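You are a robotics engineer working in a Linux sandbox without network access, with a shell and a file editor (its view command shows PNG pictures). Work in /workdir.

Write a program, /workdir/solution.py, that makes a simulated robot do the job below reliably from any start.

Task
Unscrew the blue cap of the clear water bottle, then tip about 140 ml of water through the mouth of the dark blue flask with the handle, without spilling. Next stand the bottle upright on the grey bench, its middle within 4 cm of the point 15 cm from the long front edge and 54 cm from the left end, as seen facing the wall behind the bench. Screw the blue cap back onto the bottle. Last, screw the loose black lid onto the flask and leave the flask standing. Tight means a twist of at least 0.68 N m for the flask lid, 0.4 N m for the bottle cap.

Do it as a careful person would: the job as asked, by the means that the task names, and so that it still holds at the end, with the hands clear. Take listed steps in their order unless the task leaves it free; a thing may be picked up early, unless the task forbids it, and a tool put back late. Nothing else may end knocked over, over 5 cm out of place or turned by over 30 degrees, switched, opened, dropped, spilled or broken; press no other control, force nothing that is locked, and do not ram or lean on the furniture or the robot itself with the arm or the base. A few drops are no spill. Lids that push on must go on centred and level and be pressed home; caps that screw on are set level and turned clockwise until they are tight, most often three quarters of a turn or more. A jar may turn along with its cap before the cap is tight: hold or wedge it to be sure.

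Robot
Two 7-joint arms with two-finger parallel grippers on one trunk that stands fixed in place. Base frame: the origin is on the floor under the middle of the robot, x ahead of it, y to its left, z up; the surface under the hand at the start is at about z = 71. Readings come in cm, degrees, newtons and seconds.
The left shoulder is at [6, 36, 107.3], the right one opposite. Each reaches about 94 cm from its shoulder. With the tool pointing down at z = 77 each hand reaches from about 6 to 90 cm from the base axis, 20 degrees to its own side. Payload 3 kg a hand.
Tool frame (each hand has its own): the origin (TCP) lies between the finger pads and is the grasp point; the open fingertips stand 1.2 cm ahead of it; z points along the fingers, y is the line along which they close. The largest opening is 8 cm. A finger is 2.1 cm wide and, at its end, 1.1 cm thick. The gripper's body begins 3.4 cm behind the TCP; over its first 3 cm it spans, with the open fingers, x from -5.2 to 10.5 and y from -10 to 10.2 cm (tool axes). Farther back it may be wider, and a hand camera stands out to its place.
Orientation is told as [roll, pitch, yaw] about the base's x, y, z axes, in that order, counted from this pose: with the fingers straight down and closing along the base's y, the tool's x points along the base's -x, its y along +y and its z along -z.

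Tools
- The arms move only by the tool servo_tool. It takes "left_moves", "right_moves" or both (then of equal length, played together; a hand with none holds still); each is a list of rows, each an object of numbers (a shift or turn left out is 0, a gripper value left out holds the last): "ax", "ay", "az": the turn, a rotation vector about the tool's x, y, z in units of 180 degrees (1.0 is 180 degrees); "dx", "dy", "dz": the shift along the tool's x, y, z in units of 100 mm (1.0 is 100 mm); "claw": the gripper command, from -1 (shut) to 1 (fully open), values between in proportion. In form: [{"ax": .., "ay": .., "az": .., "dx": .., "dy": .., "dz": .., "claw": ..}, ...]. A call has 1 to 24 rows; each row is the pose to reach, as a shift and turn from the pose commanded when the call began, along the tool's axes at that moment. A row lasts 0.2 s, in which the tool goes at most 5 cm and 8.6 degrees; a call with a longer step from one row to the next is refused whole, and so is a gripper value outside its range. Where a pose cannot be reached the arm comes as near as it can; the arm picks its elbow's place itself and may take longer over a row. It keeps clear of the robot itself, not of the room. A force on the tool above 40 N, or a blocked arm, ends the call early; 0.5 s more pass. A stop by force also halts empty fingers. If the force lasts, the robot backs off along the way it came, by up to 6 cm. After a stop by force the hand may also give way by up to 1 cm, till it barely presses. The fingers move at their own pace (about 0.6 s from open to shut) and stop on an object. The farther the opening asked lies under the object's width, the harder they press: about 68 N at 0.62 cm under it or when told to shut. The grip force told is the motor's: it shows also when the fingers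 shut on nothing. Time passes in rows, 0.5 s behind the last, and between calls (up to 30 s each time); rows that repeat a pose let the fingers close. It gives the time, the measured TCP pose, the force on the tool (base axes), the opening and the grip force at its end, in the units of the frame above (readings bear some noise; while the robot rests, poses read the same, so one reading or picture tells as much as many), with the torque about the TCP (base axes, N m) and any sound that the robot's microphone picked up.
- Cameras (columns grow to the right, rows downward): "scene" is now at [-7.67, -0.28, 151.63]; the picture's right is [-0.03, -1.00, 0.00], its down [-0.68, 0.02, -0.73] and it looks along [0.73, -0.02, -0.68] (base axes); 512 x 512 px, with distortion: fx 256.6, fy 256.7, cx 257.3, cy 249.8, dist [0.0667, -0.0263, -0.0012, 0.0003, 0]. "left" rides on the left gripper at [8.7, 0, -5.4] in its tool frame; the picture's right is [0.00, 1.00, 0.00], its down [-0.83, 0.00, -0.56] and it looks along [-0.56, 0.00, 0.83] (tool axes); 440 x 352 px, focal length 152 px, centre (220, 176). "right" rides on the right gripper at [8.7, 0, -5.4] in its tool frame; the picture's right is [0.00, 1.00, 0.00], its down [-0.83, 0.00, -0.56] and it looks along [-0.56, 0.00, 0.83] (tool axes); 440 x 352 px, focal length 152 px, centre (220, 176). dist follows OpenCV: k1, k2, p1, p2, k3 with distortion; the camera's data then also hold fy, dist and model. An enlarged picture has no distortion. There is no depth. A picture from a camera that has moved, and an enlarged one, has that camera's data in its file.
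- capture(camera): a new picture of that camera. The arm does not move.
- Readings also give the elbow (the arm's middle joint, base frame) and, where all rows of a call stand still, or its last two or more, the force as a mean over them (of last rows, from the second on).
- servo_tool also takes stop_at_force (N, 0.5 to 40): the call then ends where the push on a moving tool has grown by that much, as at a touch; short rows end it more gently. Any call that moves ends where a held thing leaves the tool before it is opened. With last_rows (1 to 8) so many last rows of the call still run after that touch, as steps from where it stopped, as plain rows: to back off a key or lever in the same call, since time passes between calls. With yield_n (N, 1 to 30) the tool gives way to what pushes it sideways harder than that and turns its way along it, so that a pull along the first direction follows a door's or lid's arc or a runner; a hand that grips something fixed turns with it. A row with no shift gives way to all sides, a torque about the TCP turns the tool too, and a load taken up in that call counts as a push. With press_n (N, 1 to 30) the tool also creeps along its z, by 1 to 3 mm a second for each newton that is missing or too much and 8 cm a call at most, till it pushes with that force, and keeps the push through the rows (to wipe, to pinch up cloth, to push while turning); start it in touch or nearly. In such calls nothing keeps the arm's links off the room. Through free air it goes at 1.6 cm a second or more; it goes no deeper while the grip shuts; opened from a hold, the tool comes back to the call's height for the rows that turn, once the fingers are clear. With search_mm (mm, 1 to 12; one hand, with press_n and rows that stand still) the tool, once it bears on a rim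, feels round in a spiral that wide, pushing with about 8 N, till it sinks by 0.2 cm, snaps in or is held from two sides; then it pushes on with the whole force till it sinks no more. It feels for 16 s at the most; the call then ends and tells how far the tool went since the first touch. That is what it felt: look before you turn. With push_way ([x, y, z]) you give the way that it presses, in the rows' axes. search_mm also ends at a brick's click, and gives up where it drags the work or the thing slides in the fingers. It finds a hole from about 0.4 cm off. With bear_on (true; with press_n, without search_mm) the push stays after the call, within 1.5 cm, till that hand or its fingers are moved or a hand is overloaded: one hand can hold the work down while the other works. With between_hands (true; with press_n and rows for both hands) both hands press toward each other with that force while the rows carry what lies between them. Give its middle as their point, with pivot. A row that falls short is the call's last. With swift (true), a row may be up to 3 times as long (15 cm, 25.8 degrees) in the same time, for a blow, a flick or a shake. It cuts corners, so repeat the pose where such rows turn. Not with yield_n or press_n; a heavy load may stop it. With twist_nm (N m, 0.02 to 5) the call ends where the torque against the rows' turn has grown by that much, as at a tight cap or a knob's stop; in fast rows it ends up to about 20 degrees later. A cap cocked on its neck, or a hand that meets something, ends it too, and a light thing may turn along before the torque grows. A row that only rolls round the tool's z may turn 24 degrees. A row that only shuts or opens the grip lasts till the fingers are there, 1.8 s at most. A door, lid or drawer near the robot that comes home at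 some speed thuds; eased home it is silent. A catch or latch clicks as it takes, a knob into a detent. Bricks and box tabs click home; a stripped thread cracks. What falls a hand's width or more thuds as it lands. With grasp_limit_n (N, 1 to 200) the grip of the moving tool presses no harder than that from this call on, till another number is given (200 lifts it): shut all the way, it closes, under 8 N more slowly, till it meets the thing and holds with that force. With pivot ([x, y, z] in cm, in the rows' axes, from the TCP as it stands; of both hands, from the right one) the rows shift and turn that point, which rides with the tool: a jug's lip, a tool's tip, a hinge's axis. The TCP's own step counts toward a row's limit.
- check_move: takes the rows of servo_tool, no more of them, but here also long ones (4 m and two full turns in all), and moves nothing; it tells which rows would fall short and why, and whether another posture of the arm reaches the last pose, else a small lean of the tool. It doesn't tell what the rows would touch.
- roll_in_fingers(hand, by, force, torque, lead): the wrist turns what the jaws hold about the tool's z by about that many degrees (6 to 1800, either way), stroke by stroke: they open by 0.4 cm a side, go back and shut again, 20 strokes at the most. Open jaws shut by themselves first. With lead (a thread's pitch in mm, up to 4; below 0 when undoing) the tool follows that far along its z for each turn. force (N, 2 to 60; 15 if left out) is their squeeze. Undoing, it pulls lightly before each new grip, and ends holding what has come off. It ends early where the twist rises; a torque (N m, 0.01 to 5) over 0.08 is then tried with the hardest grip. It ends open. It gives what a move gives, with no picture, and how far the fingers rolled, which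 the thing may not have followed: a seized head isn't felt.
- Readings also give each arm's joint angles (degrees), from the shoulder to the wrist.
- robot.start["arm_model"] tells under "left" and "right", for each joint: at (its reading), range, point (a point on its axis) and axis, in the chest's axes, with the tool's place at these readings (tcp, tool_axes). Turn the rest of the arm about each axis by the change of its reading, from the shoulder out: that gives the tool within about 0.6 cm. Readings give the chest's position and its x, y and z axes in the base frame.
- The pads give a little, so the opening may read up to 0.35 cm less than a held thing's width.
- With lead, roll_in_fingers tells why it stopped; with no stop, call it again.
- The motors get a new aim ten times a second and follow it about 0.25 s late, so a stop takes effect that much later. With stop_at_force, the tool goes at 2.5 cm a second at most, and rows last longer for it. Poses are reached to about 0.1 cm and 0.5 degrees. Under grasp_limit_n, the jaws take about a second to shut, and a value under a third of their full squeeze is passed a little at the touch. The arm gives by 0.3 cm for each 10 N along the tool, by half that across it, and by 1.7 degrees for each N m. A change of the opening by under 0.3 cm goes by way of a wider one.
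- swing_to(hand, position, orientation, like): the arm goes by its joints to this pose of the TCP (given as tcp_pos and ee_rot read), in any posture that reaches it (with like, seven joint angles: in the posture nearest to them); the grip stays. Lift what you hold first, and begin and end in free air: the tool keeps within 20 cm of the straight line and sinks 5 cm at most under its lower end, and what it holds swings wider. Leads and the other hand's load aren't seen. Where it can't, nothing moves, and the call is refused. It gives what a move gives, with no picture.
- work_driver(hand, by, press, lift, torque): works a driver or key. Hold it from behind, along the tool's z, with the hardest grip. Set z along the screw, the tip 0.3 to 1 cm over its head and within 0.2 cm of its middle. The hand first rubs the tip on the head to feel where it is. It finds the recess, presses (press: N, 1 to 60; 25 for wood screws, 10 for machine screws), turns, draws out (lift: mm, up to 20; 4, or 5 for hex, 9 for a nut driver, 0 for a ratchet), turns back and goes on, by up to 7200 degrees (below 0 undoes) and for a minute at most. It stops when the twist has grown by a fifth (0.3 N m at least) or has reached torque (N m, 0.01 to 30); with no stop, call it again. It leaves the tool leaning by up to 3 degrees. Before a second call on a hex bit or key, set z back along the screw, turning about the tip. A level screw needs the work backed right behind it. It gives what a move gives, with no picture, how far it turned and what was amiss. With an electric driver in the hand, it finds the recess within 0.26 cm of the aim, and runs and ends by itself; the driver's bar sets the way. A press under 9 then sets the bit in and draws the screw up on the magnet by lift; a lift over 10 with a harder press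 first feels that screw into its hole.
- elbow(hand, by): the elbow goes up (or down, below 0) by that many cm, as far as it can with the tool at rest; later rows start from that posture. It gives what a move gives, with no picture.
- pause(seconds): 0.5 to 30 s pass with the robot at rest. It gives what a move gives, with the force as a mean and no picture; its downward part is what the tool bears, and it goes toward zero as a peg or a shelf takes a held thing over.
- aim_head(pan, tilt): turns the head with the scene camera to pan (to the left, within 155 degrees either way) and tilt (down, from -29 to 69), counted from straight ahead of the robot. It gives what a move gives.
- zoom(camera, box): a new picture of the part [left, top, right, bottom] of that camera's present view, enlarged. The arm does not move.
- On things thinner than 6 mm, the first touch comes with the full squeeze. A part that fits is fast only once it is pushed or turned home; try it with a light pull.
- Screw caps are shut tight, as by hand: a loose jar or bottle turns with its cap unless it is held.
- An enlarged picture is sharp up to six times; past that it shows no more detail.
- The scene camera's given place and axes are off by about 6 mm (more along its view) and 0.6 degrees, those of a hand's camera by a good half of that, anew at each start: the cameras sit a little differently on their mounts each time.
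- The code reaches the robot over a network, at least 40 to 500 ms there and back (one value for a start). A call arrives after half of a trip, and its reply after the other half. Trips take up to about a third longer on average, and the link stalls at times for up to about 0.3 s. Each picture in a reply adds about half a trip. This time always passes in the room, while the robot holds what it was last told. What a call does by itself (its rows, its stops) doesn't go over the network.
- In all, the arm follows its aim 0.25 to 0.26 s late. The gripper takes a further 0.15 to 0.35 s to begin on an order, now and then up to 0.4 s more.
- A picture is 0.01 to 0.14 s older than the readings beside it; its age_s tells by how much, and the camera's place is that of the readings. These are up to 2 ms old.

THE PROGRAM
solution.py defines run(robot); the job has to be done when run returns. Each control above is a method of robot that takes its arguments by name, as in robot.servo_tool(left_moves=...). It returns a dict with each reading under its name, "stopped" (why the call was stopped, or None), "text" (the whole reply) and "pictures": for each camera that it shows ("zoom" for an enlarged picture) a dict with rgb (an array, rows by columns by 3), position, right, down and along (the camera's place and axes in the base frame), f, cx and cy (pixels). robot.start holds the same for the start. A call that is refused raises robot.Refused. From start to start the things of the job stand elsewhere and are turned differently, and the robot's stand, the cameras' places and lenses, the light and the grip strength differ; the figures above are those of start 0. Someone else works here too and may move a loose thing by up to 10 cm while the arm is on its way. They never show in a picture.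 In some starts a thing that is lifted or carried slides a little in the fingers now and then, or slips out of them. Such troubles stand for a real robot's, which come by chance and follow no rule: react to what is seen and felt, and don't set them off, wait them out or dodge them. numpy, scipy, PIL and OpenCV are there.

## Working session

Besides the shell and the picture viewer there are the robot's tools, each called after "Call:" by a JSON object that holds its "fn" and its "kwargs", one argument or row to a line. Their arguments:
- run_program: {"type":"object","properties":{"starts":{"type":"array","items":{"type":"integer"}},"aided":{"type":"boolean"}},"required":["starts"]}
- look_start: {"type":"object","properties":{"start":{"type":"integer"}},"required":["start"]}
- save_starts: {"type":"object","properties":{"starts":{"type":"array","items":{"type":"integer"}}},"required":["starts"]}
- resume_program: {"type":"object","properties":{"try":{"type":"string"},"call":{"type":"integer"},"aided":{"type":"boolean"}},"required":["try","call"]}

Start 0 reads:
time_s: 0.0
left_tcp_pos: [50.22, 30.69, 115.59]
left_ee_rot: [0.0, 0.0, 0.0]
left_ft_force: [0.1, -0.1, 1.7]
left_ft_torque: [0.04, 0.0, 0.02]
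left_finger_gap: 7.98
left_grip_force: 0.1
left_joint angles: [2.4, -20.7, 3.9, 127.8, 1.4, 72.8, 5.6]
left_elbow: [2.58, 35.46, 139.77]
right_tcp_pos: [63.72, -22.48, 116.23]
right_ee_rot: [0.0, 0.0, 0.0]
right_ft_force: [0.3, 0.2, 0.8]
right_ft_torque: [0.0, 0.0, 0.02]
right_finger_gap: 8.0
right_grip_force: 0.1
right_joint angles: [8.6, 5.5, 4.8, 98.2, -0.5, 76.4, 13.5]
right_elbow: [17.15, -33.57, 137.83]
chest position: [-0.02, 0.0, 107.28]
chest axes: [[1.0, -0.0002, 0.0], [0.0002, 1.0, 0.0], [0.0, 0.0, 1.0]]
head pan, tilt: [-1.8, 42.8]
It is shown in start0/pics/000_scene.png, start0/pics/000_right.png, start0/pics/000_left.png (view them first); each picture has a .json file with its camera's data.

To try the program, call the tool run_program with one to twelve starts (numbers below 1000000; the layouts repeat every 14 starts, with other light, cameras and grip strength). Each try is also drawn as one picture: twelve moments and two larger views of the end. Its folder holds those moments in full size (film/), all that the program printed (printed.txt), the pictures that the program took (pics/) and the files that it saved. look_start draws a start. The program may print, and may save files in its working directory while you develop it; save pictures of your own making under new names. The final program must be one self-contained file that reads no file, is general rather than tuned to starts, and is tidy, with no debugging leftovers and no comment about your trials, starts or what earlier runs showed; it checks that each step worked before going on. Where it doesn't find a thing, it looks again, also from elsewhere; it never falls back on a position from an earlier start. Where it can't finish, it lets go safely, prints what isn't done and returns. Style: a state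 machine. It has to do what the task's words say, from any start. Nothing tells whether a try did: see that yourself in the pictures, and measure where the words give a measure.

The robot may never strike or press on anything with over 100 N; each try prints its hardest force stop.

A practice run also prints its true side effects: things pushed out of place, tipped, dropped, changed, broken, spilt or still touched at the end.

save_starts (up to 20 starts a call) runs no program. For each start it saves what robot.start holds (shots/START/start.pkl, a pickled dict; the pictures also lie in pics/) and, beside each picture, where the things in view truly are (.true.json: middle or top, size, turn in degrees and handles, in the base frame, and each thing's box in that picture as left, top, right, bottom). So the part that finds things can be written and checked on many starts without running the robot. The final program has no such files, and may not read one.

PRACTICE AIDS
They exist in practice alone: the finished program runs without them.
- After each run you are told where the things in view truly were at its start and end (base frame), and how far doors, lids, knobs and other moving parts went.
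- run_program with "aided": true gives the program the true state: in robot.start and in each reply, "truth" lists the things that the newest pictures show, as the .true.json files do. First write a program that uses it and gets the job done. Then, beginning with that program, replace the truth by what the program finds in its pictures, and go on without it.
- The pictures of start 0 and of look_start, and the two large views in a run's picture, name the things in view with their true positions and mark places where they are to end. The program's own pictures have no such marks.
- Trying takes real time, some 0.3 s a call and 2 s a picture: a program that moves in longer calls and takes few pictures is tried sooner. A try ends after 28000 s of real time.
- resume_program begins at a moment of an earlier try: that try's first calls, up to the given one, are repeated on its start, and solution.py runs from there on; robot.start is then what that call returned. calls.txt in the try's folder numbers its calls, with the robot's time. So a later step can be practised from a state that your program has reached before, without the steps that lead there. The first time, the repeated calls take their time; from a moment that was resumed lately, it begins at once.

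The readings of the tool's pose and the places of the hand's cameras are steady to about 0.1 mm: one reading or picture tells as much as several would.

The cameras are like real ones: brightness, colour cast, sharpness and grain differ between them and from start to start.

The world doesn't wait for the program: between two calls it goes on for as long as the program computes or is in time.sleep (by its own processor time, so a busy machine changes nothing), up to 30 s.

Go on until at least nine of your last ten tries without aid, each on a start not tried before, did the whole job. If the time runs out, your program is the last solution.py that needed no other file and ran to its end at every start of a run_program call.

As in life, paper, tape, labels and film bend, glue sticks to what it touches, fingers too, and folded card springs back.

```bash
cd /workdir; ls -laR . | head -60; nproc; free -g; python3 -V; python3 -c "import numpy, scipy, cv2, PIL; print(numpy.__version__, scipy.__version__, cv2.__version__, PIL.__version__)"; pip list 2>/dev/null | head -60
```

```text
.:
total 16
drwxr-xr-x  4 agent agent 4096 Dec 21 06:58 .
drwxr-xr-x 22 root  root  4096 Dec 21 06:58 ..
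drwxr-xr-x  2 agent agent 4096 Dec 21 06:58 pics
drwxr-xr-x  3 agent agent 4096 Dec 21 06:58 start0

./pics:
total 8
drwxr-xr-x 2 agent agent 4096 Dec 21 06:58 .
drwxr-xr-x 4 agent agent 4096 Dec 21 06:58 ..

./start0:
total 12
drwxr-xr-x 3 agent agent 4096 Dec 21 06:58 .
drwxr-xr-x 4 agent agent 4096 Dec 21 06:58 ..
drwxr-xr-x 2 agent agent 4096 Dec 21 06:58 pics

./start0/pics:
total 728
drwxr-xr-x 2 agent agent   4096 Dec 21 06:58 .
drwxr-xr-x 3 agent agent   4096 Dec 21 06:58 ..
-rw-r--r-- 1 agent agent    193 Jan  1  1970 000_left.json
-rw-r--r-- 1 agent agent 205103 Jan  1  1970 000_left.png
-rw-r--r-- 1 agent agent    195 Jan  1  1970 000_right.json
-rw-r--r-- 1 agent agent 204930 Jan  1  1970 000_right.png
-rw-r--r-- 1 agent agent    275 Jan  1  1970 000_scene.json
-rw-r--r-- 1 agent agent 306693 Jan  1  1970 000_scene.png
2
               total        used        free      shared  buff/cache   available
Mem:               3           0           3           0           0           3
Swap:              0           0           0
Python 3.13.15
2.3.5 1.16.1 4.12.0 12.3.0
```

View /workdir/start0/pics/000_scene.png

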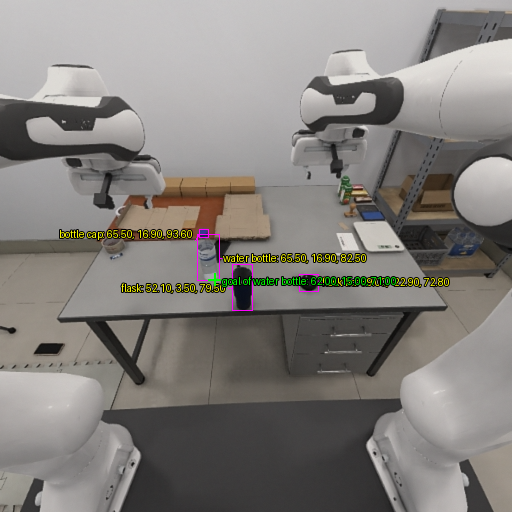

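View /workdir/start0/pics/000_right.png

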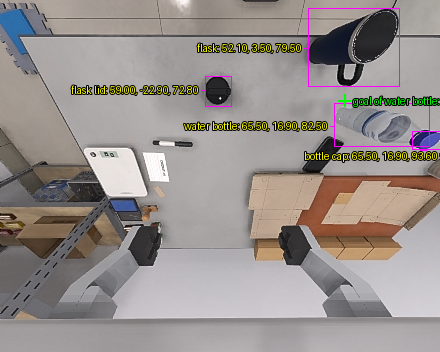

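View /workdir/start0/pics/000_left.png

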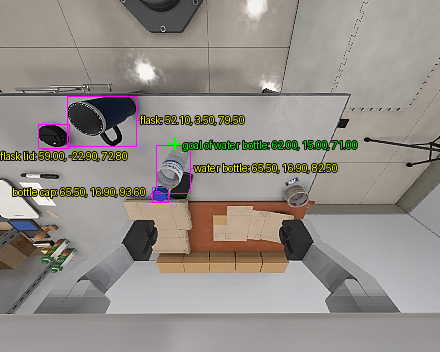

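Call:
{"fn": "save_starts", "kwargs": {
  "starts": [0,1,2,3,4,5,6,7,8,9,10,11,12,13,14,15,16,17,18,19]
}}

```text
shots/0: start.pkl, pics/000_scene.true.json, pics/000_right.true.json, pics/000_left.true.json
shots/1: start.pkl, pics/000_scene.true.json, pics/000_right.true.json, pics/000_left.true.json
shots/2: start.pkl, pics/000_scene.true.json, pics/000_right.true.json, pics/000_left.true.json
shots/3: start.pkl, pics/000_scene.true.json, pics/000_right.true.json, pics/000_left.true.json
shots/4: start.pkl, pics/000_scene.true.json, pics/000_right.true.json, pics/000_left.true.json
shots/5: start.pkl, pics/000_scene.true.json, pics/000_right.true.json, pics/000_left.true.json
shots/6: start.pkl, pics/000_scene.true.json, pics/000_right.true.json, pics/000_left.true.json
shots/7: start.pkl, pics/000_scene.true.json, pics/000_right.true.json, pics/000_left.true.json
shots/8: start.pkl, pics/000_scene.true.json, pics/000_right.true.json, pics/000_left.true.json
shots/9: start.pkl, pics/000_scene.true.json, pics/000_right.true.json, pics/000_left.true.json
shots/10: start.pkl, pics/000_scene.true.json, pics/000_right.true.json, pics/000_left.true.json
shots/11: start.pkl, pics/000_scene.true.json, pics/000_right.true.json, pics/000_left.true.json
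shots/12: start.pkl, pics/000_scene.true.json, pics/000_right.true.json, pics/000_left.true.json
shots/13: start.pkl, pics/000_scene.true.json, pics/000_right.true.json, pics/000_left.true.json
shots/14: start.pkl, pics/000_scene.true.json, pics/000_right.true.json, pics/000_left.true.json
shots/15: start.pkl, pics/000_scene.true.json, pics/000_right.true.json, pics/000_left.true.json
shots/16: start.pkl, pics/000_scene.true.json, pics/000_right.true.json, pics/000_left.true.json
shots/17: start.pkl, pics/000_scene.true.json, pics/000_right.true.json, pics/000_left.true.json
shots/18: start.pkl, pics/000_scene.true.json, pics/000_right.true.json, pics/000_left.true.json
shots/19: start.pkl, pics/000_scene.true.json, pics/000_right.true.json, pics/000_left.true.json
```

```bash
cd /workdir; cat start0/pics/*.json; echo; ls -R shots | head -40
```

```text
{"position": [41.54, 30.72, 120.99], "right": [0.0002, 1.0, 0.0019], "down": [0.8272, -0.0012, 0.5618], "along": [0.5618, 0.0015, -0.8272], "f": 152.1, "cx": 220.0, "cy": 176.0, "age_s": 0.031}{"position": [55.12, -22.43, 121.59], "right": [-0.0001, 1.0, 0.0019], "down": [0.8273, -0.0011, 0.5618], "along": [0.5618, 0.0016, -0.8273], "f": 152.1, "cx": 220.0, "cy": 176.0, "age_s": 0.037}{"position": [-7.67, -0.28, 151.63], "right": [-0.0315, -0.9995, 0.0], "down": [-0.6788, 0.0214, -0.734], "along": [0.7336, -0.0231, -0.6792], "f": 256.6, "cx": 257.3, "cy": 249.8, "fy": 256.7, "dist": [0.0667, -0.0263, -0.0012, 0.0003, 0], "model": "radial", "age_s": 0.016}
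shots:
0
1
10
11
12
13
14
15
16
17
18
19
2
3
4
5
6
7
8
9

shots/0:
pics
start.pkl

shots/0/pics:
000_left.json
000_left.png
000_left.true.json
000_right.json
000_right.png
000_right.true.json
000_scene.json
000_scene.png
000_scene.true.json

shots/1:
pics
start.pkl
```

```bash
cd /workdir; cat shots/0/pics/000_scene.true.json; echo; cat shots/0/pics/000_left.true.json; echo; python3 -c "
import pickle
d=pickle.load(open('shots/0/start.pkl','rb'))
for k,v in d.items():
    if k=='pictures':
        for c,p in v.items(): print(c,{a:(b if a!='rgb' else b.shape) for a,b in p.items()})
    else: print(k,repr(v))
"
```

```text
{"time_s": 0.0, "things": [{"name": "water bottle", "centre": [65.5, 16.9, 82.5], "size": [6.5, 6.5, 23.0], "yaw": 157.0, "tilt": 0, "foot_top_z": [71.0, 94.0], "box": [197, 234, 219, 280]}, {"name": "flask", "centre": [52.1, 3.5, 79.5], "size": [10.7, 6.5, 17.0], "yaw": 13.0, "tilt": 0, "foot_top_z": [71.0, 88.0], "box": [232, 264, 252, 310]}, {"name": "bench front", "top": [60.0, -1.0, 71.0], "size": [132.0, 22.0], "yaw": -90.0}, {"name": "bottle cap", "centre": [65.5, 16.9, 93.6], "size": [3.3, 3.3, 1.4], "yaw": 157.0, "tilt": 0, "foot_top_z": [92.9, 94.3], "box": [199, 229, 208, 237]}, {"name": "flask lid", "centre": [59.0, -22.9, 72.8], "size": [7.2, 7.0, 3.7], "yaw": -90.0, "tilt": 0, "foot_top_z": [71.0, 74.7], "box": [299, 274, 318, 291]}]}
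{"time_s": 0.0, "things": [{"name": "water bottle", "centre": [65.5, 16.9, 82.5], "size": [6.5, 6.5, 23.0], "yaw": 157.0, "tilt": 0, "foot_top_z": [71.0, 94.0], "box": [156, 145, 190, 193]}, {"name": "flask", "centre": [52.1, 3.5, 79.5], "size": [10.7, 6.5, 17.0], "yaw": 13.0, "tilt": 0, "foot_top_z": [71.0, 88.0], "box": [67, 96, 136, 146]}, {"name": "bench front", "top": [60.0, -1.0, 71.0], "size": [132.0, 22.0], "yaw": -90.0}, {"name": "bottle cap", "centre": [65.5, 16.9, 93.6], "size": [3.3, 3.3, 1.4], "yaw": 157.0, "tilt": 0, "foot_top_z": [92.9, 94.3], "box": [152, 187, 168, 202]}, {"name": "flask lid", "centre": [59.0, -22.9, 72.8], "size": [7.2, 7.0, 3.7], "yaw": -90.0, "tilt": 0, "foot_top_z": [71.0, 74.7], "box": [38, 124, 69, 148]}]}
stopped None
text 'time_s: 0.0\nleft_tcp_pos: [50.22, 30.69, 115.59]\nleft_ee_rot: [0.0, 0.0, 0.0]\nleft_ft_force: [0.1, -0.1, 1.7]\nleft_ft_torque: [0.04, 0.0, 0.02]\nleft_finger_gap: 7.98\nleft_grip_force: 0.1\nleft_joint angles: [2.4, -20.7, 3.9, 127.8, 1.4, 72.8, 5.6]\nleft_elbow: [2.58, 35.46, 139.77]\nright_tcp_pos: [63.72, -22.48, 116.23]\nright_ee_rot: [0.0, 0.0, 0.0]\nright_ft_force: [0.3, 0.2, 0.8]\nright_ft_torque: [0.0, 0.0, 0.02]\nright_finger_gap: 8.0\nright_grip_force: 0.1\nright_joint angles: [8.6, 5.5, 4.8, 98.2, -0.5, 76.4, 13.5]\nright_elbow: [17.15, -33.57, 137.83]\nchest position: [-0.02, 0.0, 107.28]\nchest axes: [[1.0, -0.0002, 0.0], [0.0002, 1.0, 0.0], [0.0, 0.0, 1.0]]\nhead pan, tilt: [-1.8, 42.8]'
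time_s 0.0
left_tcp_pos [50.22, 30.69, 115.59]
left_ee_rot [0.0, 0.0, 0.0]
left_ft_force [0.1, -0.1, 1.7]
left_ft_torque [0.04, 0.0, 0.02]
left_finger_gap 7.98
left_grip_force 0.1
left_joint angles [2.4, -20.7, 3.9, 127.8, 1.4, 72.8, 5.6]
left_elbow [2.58, 35.46, 139.77]
right_tcp_pos [63.72, -22.48, 116.23]
right_ee_rot [0.0, 0.0, 0.0]
right_ft_force [0.3, 0.2, 0.8]
right_ft_torque [0.0, 0.0, 0.02]
right_finger_gap 8.0
right_grip_force 0.1
right_joint angles [8.6, 5.5, 4.8, 98.2, -0.5, 76.4, 13.5]
right_elbow [17.15, -33.57, 137.83]
chest position [-0.02, 0.0, 107.28]
chest axes [[1.0, -0.0002, 0.0], [0.0002, 1.0, 0.0], [0.0, 0.0, 1.0]]
head pan, tilt [-1.8, 42.8]
scene {'position': array([ -7.67,  -0.28, 151.63]), 'right': array([-0.0315, -0.9995,  0.    ]), 'down': array([-0.6788,  0.0214, -0.734 ]), 'along': array([ 0.7336, -0.0231, -0.6792]), 'f': 256.6, 'cx': 257.3, 'cy': 249.8, 'fy': 256.7, 'dist': array([ 0.0667, -0.0263, -0.0012,  0.0003,  0.    ]), 'model': 'radial', 'age_s': 0.016, 'rgb': (512, 512, 3)}
right {'position': array([ 55.12, -22.43, 121.59]), 'right': array([-1.0e-04,  1.0e+00,  1.9e-03]), 'down': array([ 0.8273, -0.0011,  0.5618]), 'along': array([ 0.5618,  0.0016, -0.8273]), 'f': 152.1, 'cx': 220.0, 'cy': 176.0, 'age_s': 0.037, 'rgb': (352, 440, 3)}
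left {'position': array([ 41.54,  30.72, 120.99]), 'right': array([2.0e-04, 1.0e+00, 1.9e-03]), 'down': array([ 0.8272, -0.0012,  0.5618]), 'along': array([ 0.5618,  0.0015, -0.8272]), 'f': 152.1, 'cx': 220.0, 'cy': 176.0, 'age_s': 0.031, 'rgb': (352, 440, 3)}
arm_model {'left': {'at': [2.37, -20.66, 3.9, 127.85, 1.44, 72.77, 5.58], 'range': [[-164.0, 164.0], [-99.0, 99.0], [-164.0, 164.0], [6.0, 174.0], [-164.0, 164.0], [-33.0, 179.0], [-209.0, 119.0]], 'point': [[6.0, 36.0, 0.0], [6.0, 36.0, 0.0], [-5.14, 36.46, 29.57], [2.53, 35.58, 32.47], [41.45, 31.56, 28.97], [41.45, 31.56, 28.97], [50.21, 30.71, 18.27]], 'axis': [[0.0, 0.0, -1.0], [0.0414, 0.9991, 0.0], [0.3525, -0.0146, -0.9357], [0.1048, 0.9942, 0.024], [-0.9506, 0.0931, 0.2962], [0.0975, 0.9952, 0.0], [0.0, 0.0, 1.0]], 'slides': [False, False, False, False, False, False, False], 'tcp': [50.21, 30.71, 8.27], 'tool_axes': [[-1.0, 0.0003, 0.0], [0.0003, 1.0, 0.0], [0.0, 0.0, -1.0]]}, 'right': {'at': [8.61, 5.49, 4.83, 98.18, -0.47, 76.35, 13.53], 'range': [[-164.0, 164.0], [-99.0, 99.0], [-164.0, 164.0], [6.0, 174.0], [-164.0, 164.0], [-33.0, 179.0], [-209.0, 119.0]], 'point': [[6.0, -36.0, 0.0], [6.0, -36.0, 0.0], [8.99, -35.55, 31.45], [16.98, -33.64, 30.67], [55.17, -24.52, 29.62], [55.17, -24.52, 29.62], [63.72, -22.46, 18.92]], 'axis': [[0.0, 0.0, 1.0], [-0.1496, 0.9887, 0.0], [0.0946, 0.0143, 0.9954], [-0.232, 0.9727, 0.0081], [0.9448, 0.2273, -0.2361], [-0.2339, 0.9723, 0.0], [-0.0001, 0.0, -1.0]], 'slides': [False, False, False, False, False, False, False], 'tcp': [63.72, -22.46, 8.92], 'tool_axes': [[-1.0, 0.0001, 0.0002], [0.0001, 1.0, 0.0], [-0.0001, 0.0, -1.0]]}}
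```

```bash
cd /workdir; python3 -c "
from PIL import Image
import numpy as np
for name,rng in (('a',range(0,9)),('b',range(9,18))):
    ims=[np.array(Image.open(f'shots/{i}/pics/000_scene.png').convert('RGB')) for i in rng]
    g=np.vstack([np.hstack(ims[r*3:r*3+3]) for r in range(3)])
    Image.fromarray(g).save(f'/tmp/scenes_{name}.png')
"
```

```text
(no output)
```

View /tmp/scenes_a.png

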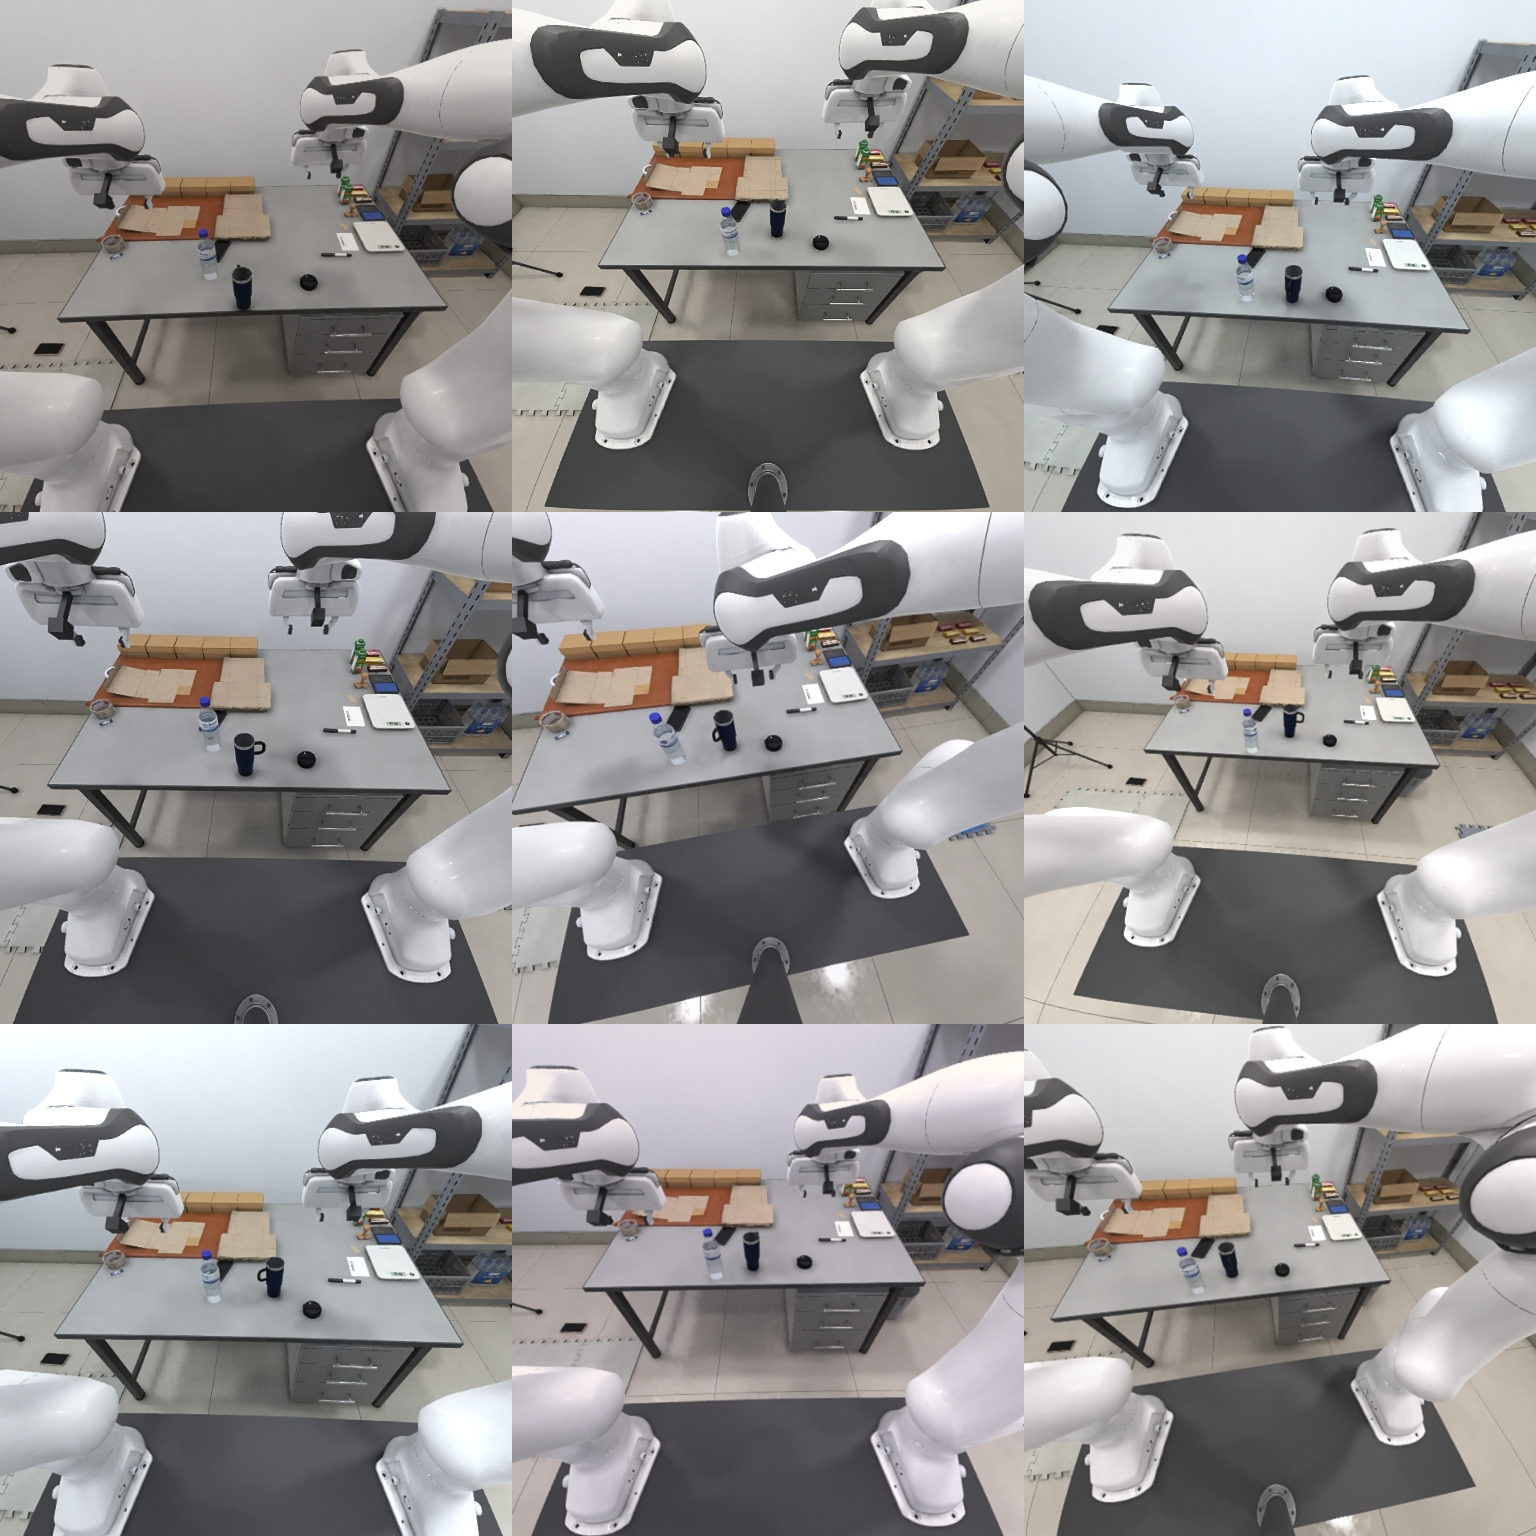

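```bash
cd /workdir; python3 -c "
import json,pickle
for i in range(20):
    t=json.load(open(f'shots/{i}/pics/000_scene.true.json'))['things']
    d=pickle.load(open(f'shots/{i}/start.pkl','rb'))
    s=''
    for x in t:
        c=x.get('centre',x.get('top'))
        s+=f\"{x['name'][-6:]} {c} {x['size']} y{x['yaw']:.0f} | \"
    print(i,s)
    print('    ',d['left_tcp_pos'],d['left_ee_rot'],d['right_tcp_pos'],d['right_ee_rot'],d['head pan, tilt'],d['chest position'], d['pictures']['scene']['position'],d['pictures']['scene']['f'],d['pictures']['left']['f'])
"
```

```text
0 bottle [65.5, 16.9, 82.5] [6.5, 6.5, 23.0] y157 | flask [52.1, 3.5, 79.5] [10.7, 6.5, 17.0] y13 |  front [60.0, -1.0, 71.0] [132.0, 22.0] y-90 | le cap [65.5, 16.9, 93.6] [3.3, 3.3, 1.4] y157 | sk lid [59.0, -22.9, 72.8] [7.2, 7.0, 3.7] y-90 | 
     [50.22, 30.69, 115.59] [0.0, 0.0, 0.0] [63.72, -22.48, 116.23] [0.0, 0.0, 0.0] [-1.8, 42.8] [-0.02, 0.0, 107.28] [ -7.67  -0.28 151.63] 256.6 152.1
1 bottle [55.3, 15.5, 82.5] [6.5, 6.5, 23.0] y36 | flask [67.3, -3.5, 79.5] [10.7, 6.5, 17.0] y5 |  front [60.0, -1.0, 71.0] [132.0, 22.0] y-90 | le cap [55.3, 15.5, 93.6] [3.3, 3.3, 1.4] y36 | 
     [50.15, 21.17, 118.43] [0.0, 0.0, 0.0] [60.02, -24.24, 118.9] [0.0, 0.0, 0.0] [0.8, 51.6] [0.0, -0.0, 107.29] [-8.4900e+00  1.1000e-01  1.5034e+02] 234.8 152.1
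2 bottle [51.4, 18.8, 82.5] [6.5, 6.5, 23.0] y151 | flask [49.7, 0.2, 79.5] [10.7, 6.5, 17.0] y164 |  front [55.0, 4.0, 71.0] [132.0, 22.0] y-90 | le cap [51.4, 18.8, 93.6] [3.3, 3.3, 1.4] y151 | 
     [57.76, 39.1, 115.32] [0.0, 0.0, 0.0] [52.93, -10.33, 117.7] [0.0, 0.0, 0.0] [3.7, 42.3] [0.0, -0.01, 107.29] [ -7.65   0.56 151.7 ] 230.0 152.1
3 bottle [61.1, 18.4, 82.5] [6.5, 6.5, 23.0] y27 | flask [49.3, 3.0, 79.5] [10.7, 6.5, 17.0] y-83 |  front [55.0, 4.0, 71.0] [132.0, 22.0] y-90 | le cap [61.1, 18.4, 93.6] [3.3, 3.3, 1.4] y27 | 
     [45.29, 33.17, 121.74] [0.0, 0.0, 0.0] [58.77, -11.69, 118.5] [0.0, 0.0, 0.0] [1.3, 51.1] [0.0, 0.0, 107.3] [ -8.44   0.18 150.41] 261.6 152.1
4 bottle [49.1, 24.4, 82.5] [6.5, 6.5, 23.0] y-83 | flask [49.8, 5.6, 79.5] [10.7, 6.5, 17.0] y140 |  front [50.0, 9.0, 71.0] [132.0, 22.0] y-90 | le cap [49.1, 24.4, 93.6] [3.3, 3.3, 1.4] y-83 | sk lid [49.0, -12.9, 72.8] [7.2, 7.0, 3.7] y-90 | 
     [48.72, 32.36, 120.12] [0.0, 0.0, 0.0] [40.63, -6.03, 111.39] [0.0, 0.0, 0.0] [-10.2, 57.8] [-0.03, -0.01, 107.31] [ -9.29  -1.28 149.53] 245.9 152.1
5 bottle [66.4, 20.5, 82.5] [6.5, 6.5, 23.0] y-18 | flask [77.6, 0.7, 79.5] [10.7, 6.5, 17.0] y-105 |  front [75.0, 4.0, 71.0] [132.0, 22.0] y-90 | le cap [66.4, 20.5, 93.6] [3.3, 3.3, 1.4] y-18 | 
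     [44.41, 28.27, 117.57] [0.0, 0.0, 0.0] [54.96, -13.78, 117.43] [0.0, 0.0, 0.0] [4.6, 49.5] [0.01, -0.02, 107.31] [ -8.3    0.65 150.63] 219.1 152.1
6 bottle [60.1, 20.2, 82.5] [6.5, 6.5, 23.0] y142 | flask [61.9, -1.8, 79.5] [10.7, 6.5, 17.0] y117 |  front [55.0, 4.0, 71.0] [132.0, 22.0] y-90 | le cap [60.1, 20.2, 93.6] [3.3, 3.3, 1.4] y142 | sk lid [54.0, -17.9, 72.8] [7.2, 7.0, 3.7] y-90 | 
     [43.05, 28.64, 116.35] [0.0, 0.0, 0.0] [51.97, -18.92, 114.03] [0.0, 0.0, 0.0] [1.9, 44.7] [0.0, 0.0, 107.31] [ -7.83   0.29 151.33] 260.1 152.1
7 bottle [68.3, 20.7, 82.5] [6.5, 6.5, 23.0] y140 | flask [74.4, 4.3, 79.5] [10.7, 6.5, 17.0] y-21 |  front [75.0, 4.0, 71.0] [132.0, 22.0] y-90 | le cap [68.3, 20.7, 93.6] [3.3, 3.3, 1.4] y140 | sk lid [74.0, -17.9, 72.8] [7.2, 7.0, 3.7] y-90 | 
     [44.47, 32.33, 115.6] [0.0, 0.0, 0.0] [64.09, -17.45, 111.34] [0.0, 0.0, 0.0] [-1.4, 46.7] [0.01, -0.01, 107.31] [ -7.97  -0.2  151.01] 256.7 152.1
8 bottle [54.2, 25.0, 82.5] [6.5, 6.5, 23.0] y8 | flask [58.6, 10.1, 79.5] [10.7, 6.5, 17.0] y-170 |  front [60.0, 9.0, 71.0] [132.0, 22.0] y-90 | le cap [54.2, 25.0, 93.6] [3.3, 3.3, 1.4] y8 | 
     [44.47, 33.68, 117.83] [0.0, 0.0, 0.0] [52.12, -7.95, 118.99] [0.0, 0.0, 0.0] [-7.9, 49.7] [-0.01, -0.01, 107.29] [ -8.37  -1.11 150.6 ] 220.5 152.1
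9 bottle [46.9, 24.2, 82.5] [6.5, 6.5, 23.0] y-91 | flask [66.4, 10.4, 79.5] [10.7, 6.5, 17.0] y69 |  front [55.0, 9.0, 71.0] [132.0, 22.0] y-90 | le cap [46.9, 24.2, 93.6] [3.3, 3.3, 1.4] y-91 | er cap [70.0, -23.9, 72.0] [2.0, 1.8, 4.6] y179 | 
     [46.42, 32.32, 115.97] [0.0, 0.0, 0.0] [67.27, -16.42, 115.91] [0.0, 0.0, 0.0] [-6.0, 44.0] [0.01, 0.01, 107.3] [ -7.82  -0.89 151.43] 222.6 152.1
10 bottle [63.7, 18.1, 82.5] [6.5, 6.5, 23.0] y-18 | flask [70.6, 1.2, 79.5] [10.7, 6.5, 17.0] y-173 |  front [60.0, 4.0, 71.0] [132.0, 22.0] y-90 | le cap [63.7, 18.1, 93.6] [3.3, 3.3, 1.4] y-18 | sk lid [59.0, -17.9, 72.8] [7.2, 7.0, 3.7] y-90 | 
     [57.26, 38.02, 115.55] [0.0, 0.0, 0.0] [65.46, -15.93, 115.58] [0.0, 0.0, 0.0] [-10.0, 45.3] [0.0, 0.01, 107.32] [ -8.01  -1.47 151.24] 244.5 152.1
11 bottle [48.6, 18.7, 82.5] [6.5, 6.5, 23.0] y47 | flask [47.1, -5.5, 79.5] [10.7, 6.5, 17.0] y-127 |  front [55.0, 4.0, 71.0] [132.0, 22.0] y-90 | le cap [48.6, 18.7, 93.6] [3.3, 3.3, 1.4] y47 | sk lid [54.0, -17.9, 72.8] [7.2, 7.0, 3.7] y-90 | 
     [55.7, 26.79, 116.88] [0.0, 0.0, 0.0] [64.2, -19.28, 115.72] [0.0, 0.0, 0.0] [1.3, 43.3] [0.0, -0.0, 107.29] [ -7.71   0.2  151.54] 249.1 152.1
12 bottle [54.4, 20.8, 82.5] [6.5, 6.5, 23.0] y-161 | flask [61.2, 0.5, 79.5] [10.7, 6.5, 17.0] y99 |  front [55.0, 4.0, 71.0] [132.0, 22.0] y-90 | le cap [54.4, 20.8, 93.6] [3.3, 3.3, 1.4] y-161 | sk lid [54.0, -17.9, 72.8] [7.2, 7.0, 3.7] y-90 | 
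     [44.93, 32.21, 121.77] [0.0, 0.0, 0.0] [51.82, -16.85, 116.09] [0.0, 0.0, 0.0] [1.0, 44.1] [-0.0, 0.0, 107.3] [-7.7800e+00  1.5000e-01  1.5142e+02] 237.2 152.1
13 bottle [53.0, 21.6, 82.5] [6.5, 6.5, 23.0] y-119 | flask [51.9, -4.7, 79.5] [10.7, 6.5, 17.0] y14 |  front [60.0, 4.0, 71.0] [132.0, 22.0] y-90 | le cap [53.0, 21.6, 93.6] [3.3, 3.3, 1.4] y-119 | sk lid [59.0, -17.9, 72.8] [7.2, 7.0, 3.7] y-90 | er cap [75.0, -28.9, 72.0] [2.0, 1.8, 4.6] y179 | 
     [53.76, 24.21, 120.05] [0.0, 0.0, 0.0] [64.35, -17.49, 112.71] [0.0, 0.0, 0.0] [-8.2, 53.4] [0.01, -0.01, 107.28] [ -8.76  -1.09 150.09] 250.9 152.1
14 bottle [65.5, 16.9, 82.5] [6.5, 6.5, 23.0] y157 | flask [52.1, 3.5, 79.5] [10.7, 6.5, 17.0] y13 |  front [60.0, -1.0, 71.0] [132.0, 22.0] y-90 | le cap [65.5, 16.9, 93.6] [3.3, 3.3, 1.4] y157 | sk lid [59.0, -22.9, 72.8] [7.2, 7.0, 3.7] y-90 | 
     [46.94, 21.59, 113.67] [0.0, 0.0, 0.0] [63.58, -15.55, 115.6] [0.0, 0.0, 0.0] [-0.6, 48.7] [-0.0, 0.01, 107.3] [-8.1900e+00 -9.0000e-02  1.5075e+02] 245.1 152.1
15 bottle [55.3, 15.5, 82.5] [6.5, 6.5, 23.0] y36 | flask [67.3, -3.5, 79.5] [10.7, 6.5, 17.0] y5 |  front [60.0, -1.0, 71.0] [132.0, 22.0] y-90 | le cap [55.3, 15.5, 93.6] [3.3, 3.3, 1.4] y36 | 
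     [46.69, 21.81, 112.17] [0.0, 0.0, 0.0] [52.8, -17.44, 121.13] [0.0, 0.0, 0.0] [-0.9, 50.5] [-0.01, 0.0, 107.29] [-8.1000e+00 -1.4000e-01  1.5015e+02] 256.0 152.1
16 bottle [51.4, 18.8, 82.5] [6.5, 6.5, 23.0] y151 | flask [49.7, 0.2, 79.5] [10.7, 6.5, 17.0] y164 |  front [55.0, 4.0, 71.0] [132.0, 22.0] y-90 | le cap [51.4, 18.8, 93.6] [3.3, 3.3, 1.4] y151 | 
     [51.31, 26.78, 111.95] [0.0, 0.0, 0.0] [53.08, -18.79, 121.7] [0.0, 0.0, 0.0] [2.9, 48.7] [-0.0, 0.01, 107.3] [ -8.21   0.41 150.74] 262.5 152.1
17 bottle [61.1, 18.4, 82.5] [6.5, 6.5, 23.0] y27 | flask [49.3, 3.0, 79.5] [10.7, 6.5, 17.0] y-83 |  front [55.0, 4.0, 71.0] [132.0, 22.0] y-90 | le cap [61.1, 18.4, 93.6] [3.3, 3.3, 1.4] y27 | sk lid [54.0, -17.9, 72.8] [7.2, 7.0, 3.7] y-90 | 
     [44.0, 29.33, 116.34] [0.0, 0.0, 0.0] [61.03, -19.03, 115.99] [0.0, 0.0, 0.0] [3.8, 52.2] [-0.0, -0.01, 107.3] [ -8.57   0.53 150.26] 219.2 152.1Traceback (most recent call last):
  File "<string>", line 9, in <module>
    s+=f"{x['name'][-6:]} {c} {x['size']} y{x['yaw']:.0f} | "
                               ~^^^^^^^^
KeyError: 'size'
```

```bash
cd /workdir; python3 -c "
import json,pickle
names={}
for i in range(20):
    al={}
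    for c in ('scene','left','right'):
        for x in json.load(open(f'shots/{i}/pics/000_{c}.true.json'))['things']:
            al[x['name']]=x
    print(i, {k:(v.get('centre',v.get('top',v))) for k,v in al.items() if k not in ('water bottle','flask','bottle cap')})
    for k,v in al.items(): names[k]=v
for k,v in names.items(): print(v)
"
```

```text
0 {'bench front': [60.0, -1.0, 71.0], 'flask lid': [59.0, -22.9, 72.8]}
1 {'bench front': [60.0, -1.0, 71.0]}
2 {'bench front': [55.0, 4.0, 71.0]}
3 {'bench front': [55.0, 4.0, 71.0]}
4 {'bench front': [50.0, 9.0, 71.0], 'flask lid': [49.0, -12.9, 72.8]}
5 {'bench front': [75.0, 4.0, 71.0]}
6 {'bench front': [55.0, 4.0, 71.0], 'flask lid': [54.0, -17.9, 72.8]}
7 {'bench front': [75.0, 4.0, 71.0], 'flask lid': [74.0, -17.9, 72.8]}
8 {'bench front': [60.0, 9.0, 71.0]}
9 {'bench front': [55.0, 9.0, 71.0], 'marker cap': [70.0, -23.9, 72.0]}
10 {'bench front': [60.0, 4.0, 71.0], 'flask lid': [59.0, -17.9, 72.8]}
11 {'bench front': [55.0, 4.0, 71.0], 'flask lid': [54.0, -17.9, 72.8]}
12 {'bench front': [55.0, 4.0, 71.0], 'flask lid': [54.0, -17.9, 72.8]}
13 {'bench front': [60.0, 4.0, 71.0], 'flask lid': [59.0, -17.9, 72.8], 'marker cap': [75.0, -28.9, 72.0]}
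14 {'bench front': [60.0, -1.0, 71.0], 'flask lid': [59.0, -22.9, 72.8]}
15 {'bench front': [60.0, -1.0, 71.0]}
16 {'bench front': [55.0, 4.0, 71.0]}
17 {'bench front': [55.0, 4.0, 71.0], 'flask lid': [54.0, -17.9, 72.8]}
18 {'bench front': [50.0, 9.0, 71.0], 'marker cap': [65.0, -23.9, 72.0], 'flask lid': [49.0, -12.9, 72.8], 'black marker pen': [64.8, -28.9, 71.9], 'right front corner flap': [80.2, 3.2, 74.0]}
19 {'bench front': [75.0, 4.0, 71.0]}
{'name': 'water bottle', 'centre': [66.4, 20.5, 82.5], 'size': [6.5, 6.5, 23.0], 'yaw': -18.0, 'tilt': 0, 'foot_top_z': [71.0, 94.0], 'box': [301, 121, 358, 162]}
{'name': 'flask', 'centre': [77.6, 0.7, 79.5], 'size': [10.7, 6.5, 17.0], 'yaw': -105.0, 'tilt': 0, 'foot_top_z': [71.0, 88.0], 'box': [243, 152, 277, 192]}
{'name': 'bench front', 'top': [75.0, 4.0, 71.0], 'size': [132.0, 22.0], 'yaw': -90.0}
{'name': 'bottle cap', 'centre': [66.4, 20.5, 93.6], 'size': [3.3, 3.3, 1.4], 'yaw': -18.0, 'tilt': 0, 'foot_top_z': [92.9, 94.3], 'box': [346, 152, 365, 166]}
{'name': 'flask lid', 'centre': [49.0, -12.9, 72.8], 'size': [7.2, 7.0, 3.7], 'yaw': -90.0, 'tilt': 0, 'foot_top_z': [71.0, 74.7], 'box': [204, 5, 238, 52]}
{'name': 'marker cap', 'centre': [65.0, -23.9, 72.0], 'size': [2.0, 1.8, 4.6], 'yaw': 179.0, 'tilt': 89, 'foot_top_z': [70.8, 73.2], 'box': [172, 104, 190, 112]}
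{'name': 'black marker pen', 'centre': [64.8, -28.9, 71.9], 'size': [1.6, 1.6, 12.4], 'yaw': 180.0, 'tilt': 89, 'foot_top_z': [70.8, 72.9], 'box': [141, 103, 173, 111]}
{'name': 'right front corner flap', 'centre': [80.2, 3.2, 74.0], 'handles': [[80.1, 1.0, 74.0]], 'moves': 'turns', 'axis': [-1.0, -0.01, 0.0], 'pivot': [80.1, 6.4, 74.0], 'now': 0.0, 'shut_open': [0.0, 90.0], 'box': [260, 150, 283, 167]}
```

Call:
{"fn": "look_start", "kwargs": {
  "start": 4
}}

```text
time_s: 0.0
left_tcp_pos: [48.72, 32.36, 120.12]
left_ee_rot: [0.0, 0.0, 0.0]
left_ft_force: [0.3, 0.2, -0.6]
left_ft_torque: [0.02, -0.02, -0.01]
left_finger_gap: 7.99
left_grip_force: 0.1
left_joint angles: [1.8, -23.8, 2.5, 124.0, 1.0, 79.7, 3.9]
left_elbow: [0.72, 35.86, 139.68]
right_tcp_pos: [40.63, -6.03, 111.39]
right_ee_rot: [0.0, 0.0, 0.0]
right_ft_force: [0.2, -0.4, -0.3]
right_ft_torque: [-0.03, 0.04, 0.05]
right_finger_gap: 7.98
right_grip_force: 0.0
right_joint angles: [32.4, -17.4, 7.8, 130.9, 2.5, 66.4, 38.8]
right_elbow: [4.01, -36.11, 139.96]
chest position: [-0.03, -0.01, 107.31]
chest axes: [[1.0, 0.0, 0.0], [0.0, 1.0, 0.0], [0.0, 0.0, 1.0]]
head pan, tilt: [-10.2, 57.8]
pictures: runs/002_start4/pics/000_scene.png, runs/002_start4/pics/000_right.png, runs/002_start4/pics/000_left.png
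```

View /workdir/runs/002_start4/pics/000_scene.png

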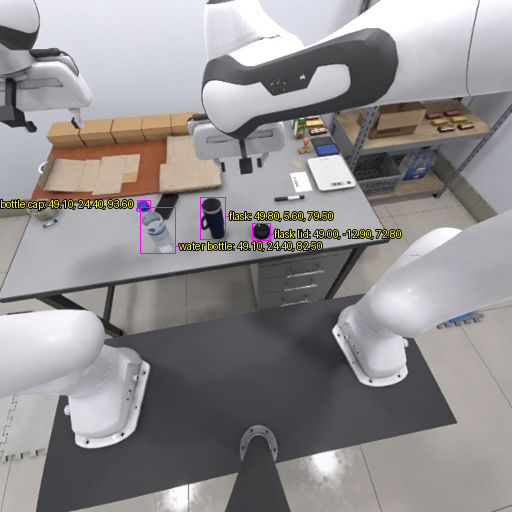

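```bash
cd /workdir; ls -R runs; cat > solution.py <<'E'
import numpy as np, cv2
def proj(p, X):
    d=np.asarray(X,float)-p['position']
    z=d@p['along']
    return p['cx']+p['f']*(d@p['right'])/z, p['cy']+p['f']*(d@p['down'])/z
def run(robot):
    print([m for m in dir(robot) if not m.startswith('_')])
    print(robot.start['truth'])
    p=robot.start['pictures']['scene']
    T={t['name']:t for t in robot.start['truth']}
    for n in ('water bottle','flask','flask lid','bottle cap'):
        if n not in T: continue
        u,v=proj(p,T[n]['centre'])
        r=robot.zoom(camera='scene',box=[int(u-42),int(v-42),int(u+42),int(v+42)])
        print(r['text'], {k:(v if k!='rgb' else v.shape) for k,v in r['pictures']['zoom'].items()})
    for c in ('left','right'):
        p=robot.start['pictures'][c]
        for n in ('water bottle','flask','flask lid'):
            if n not in T: continue
            u,v=proj(p,T[n]['centre'])
            if 42<u<398 and 42<v<310:
                r=robot.zoom(camera=c,box=[int(u-42),int(v-42),int(u+42),int(v+42)])
                print(r['text'], {k:(v if k!='rgb' else v.shape) for k,v in r['pictures']['zoom'].items()})
    r=robot.servo_tool(left_moves=[{'dz':0.1}])
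    print(r['text'], list(r.keys()), list(r['pictures']))
    r=robot.check_move(left_moves=[{'dz':0.1},{'dz':0.1,'dx':-8}])
    print(r)
    r=robot.pause(seconds=1)
    print(r)
E
```

```text
runs:
002_start4

runs/002_start4:
pics

runs/002_start4/pics:
000_left.json
000_left.png
000_right.json
000_right.png
000_scene.json
000_scene.png
```

Call:
{"fn": "run_program", "kwargs": {
  "starts": [6],
  "aided": true
}}

```text
start 6: the program ran to its end; ended at 5 s after 13 calls; force stops 0; side effects: none; picture: runs/003_start6/film.png
truly, at the start (base frame, cm): water bottle middle [60.1, 20.2, 82.5], turned 142.0 degrees; flask middle [61.9, -1.8, 79.5], turned 117.0 degrees; bench front top [55.0, 4.0, 71.0], turned -90.0 degrees; bottle cap middle [60.1, 20.2, 93.6], turned 142.0 degrees; flask lid middle [54.0, -17.9, 72.8], turned -90.0 degrees
truly, at the end (base frame, cm): water bottle middle [60.1, 20.2, 82.5], turned 142.0 degrees; flask middle [61.9, -1.8, 79.5], turned 117.0 degrees; bench front top [55.0, 4.0, 71.0], turned -90.0 degrees; bottle cap middle [60.1, 20.2, 93.6], turned 142.0 degrees; flask lid middle [54.0, -17.9, 72.8], turned -90.0 degrees
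4], 'yaw': 142.0, 'tilt': 0, 'foot_top_z': [92.9, 94.3]}, {'name': 'flask lid', 'centre': [54.0, -17.9, 72.8], 'size': [7.2, 7.0, 3.7], 'yaw': -90.0, 'tilt': 0, 'foot_top_z': [71.0, 74.7]}], 'pictures': {}}
{'stopped': None, 'text': 'time_s: 5.2\nleft_tcp_pos: [43.04, 28.56, 115.31]\nleft_ee_rot: [0.0, 0.0, 0.0]\nleft_ft_force: [-0.7, 0.0, -0.4]\nleft_mean force: [0.3, -0.13, -0.18]\nleft_ft_torque: [0.02, 0.0, -0.01]\nleft_finger_gap: 8.01\nleft_grip_force: 0.0\nleft_joint angles: [4.6, -33.0, 5.5, 138.3, 3.1, 74.6, 8.4]\nleft_elbow: [-4.47, 35.95, 138.03]\nright_tcp_pos: [51.97, -18.92, 114.03]\nright_ee_rot: [0.0, 0.0, 0.0]\nright_ft_force: [0.6, 0.2, 0.1]\nright_mean force: [0.06, -0.03, 0.04]\nright_ft_torque: [-0.02, 0.01, 0.02]\nright_finger_gap: 8.02\nright_grip_force: 0.0\nright_joint angles: [13.4, -12.4, 6.5, 122.0, 1.5, 70.3, 19.2]\nright_elbow: [6.82, -34.77, 139.9]\nchest position: [0.0, 0.0, 107.31]\nchest axes: [[1.0, 0.0, 0.0], [0.0, 1.0, 0.0], [0.0, 0.0, 1.0]]\nhead pan, tilt: [1.9, 44.7]', 'time_s': 5.2, 'left_tcp_pos': [43.04, 28.56, 115.31], 'left_ee_rot': [0.0, 0.0, 0.0], 'left_ft_force': [-0.7, 0.0, -0.4], 'left_mean force': [0.3, -0.13, -0.18], 'left_ft_torque': [0.02, 0.0, -0.01], 'left_finger_gap': 8.01, 'left_grip_force': 0.0, 'left_joint angles': [4.6, -33.0, 5.5, 138.3, 3.1, 74.6, 8.4], 'left_elbow': [-4.47, 35.95, 138.03], 'right_tcp_pos': [51.97, -18.92, 114.03], 'right_ee_rot': [0.0, 0.0, 0.0], 'right_ft_force': [0.6, 0.2, 0.1], 'right_mean force': [0.06, -0.03, 0.04], 'right_ft_torque': [-0.02, 0.01, 0.02], 'right_finger_gap': 8.02, 'right_grip_force': 0.0, 'right_joint angles': [13.4, -12.4, 6.5, 122.0, 1.5, 70.3, 19.2], 'right_elbow': [6.82, -34.77, 139.9], 'chest position': [0.0, 0.0, 107.31], 'chest axes': [[1.0, 0.0, 0.0], [0.0, 1.0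, 0.0], [0.0, 0.0, 1.0]], 'head pan, tilt': [1.9, 44.7], 'truth': [{'name': 'water bottle', 'centre': [60.1, 20.2, 82.5], 'size': [6.5, 6.5, 23.0], 'yaw': 142.0, 'tilt': 0, 'foot_top_z': [71.0, 94.0]}, {'name': 'flask', 'centre': [61.9, -1.8, 79.5], 'size': [10.7, 6.5, 17.0], 'yaw': 117.0, 'tilt': 0, 'foot_top_z': [71.0, 88.0]}, {'name': 'bench front', 'top': [55.0, 4.0, 71.0], 'size': [132.0, 22.0], 'yaw': -90.0}, {'name': 'bottle cap', 'centre': [60.1, 20.2, 93.6], 'size': [3.3, 3.3, 1.4], 'yaw': 142.0, 'tilt': 0, 'foot_top_z': [92.9, 94.3]}, {'name': 'flask lid', 'centre': [54.0, -17.9, 72.8], 'size': [7.2, 7.0, 3.7], 'yaw': -90.0, 'tilt': 0, 'foot_top_z': [71.0, 74.7]}], 'pictures': {}}
```

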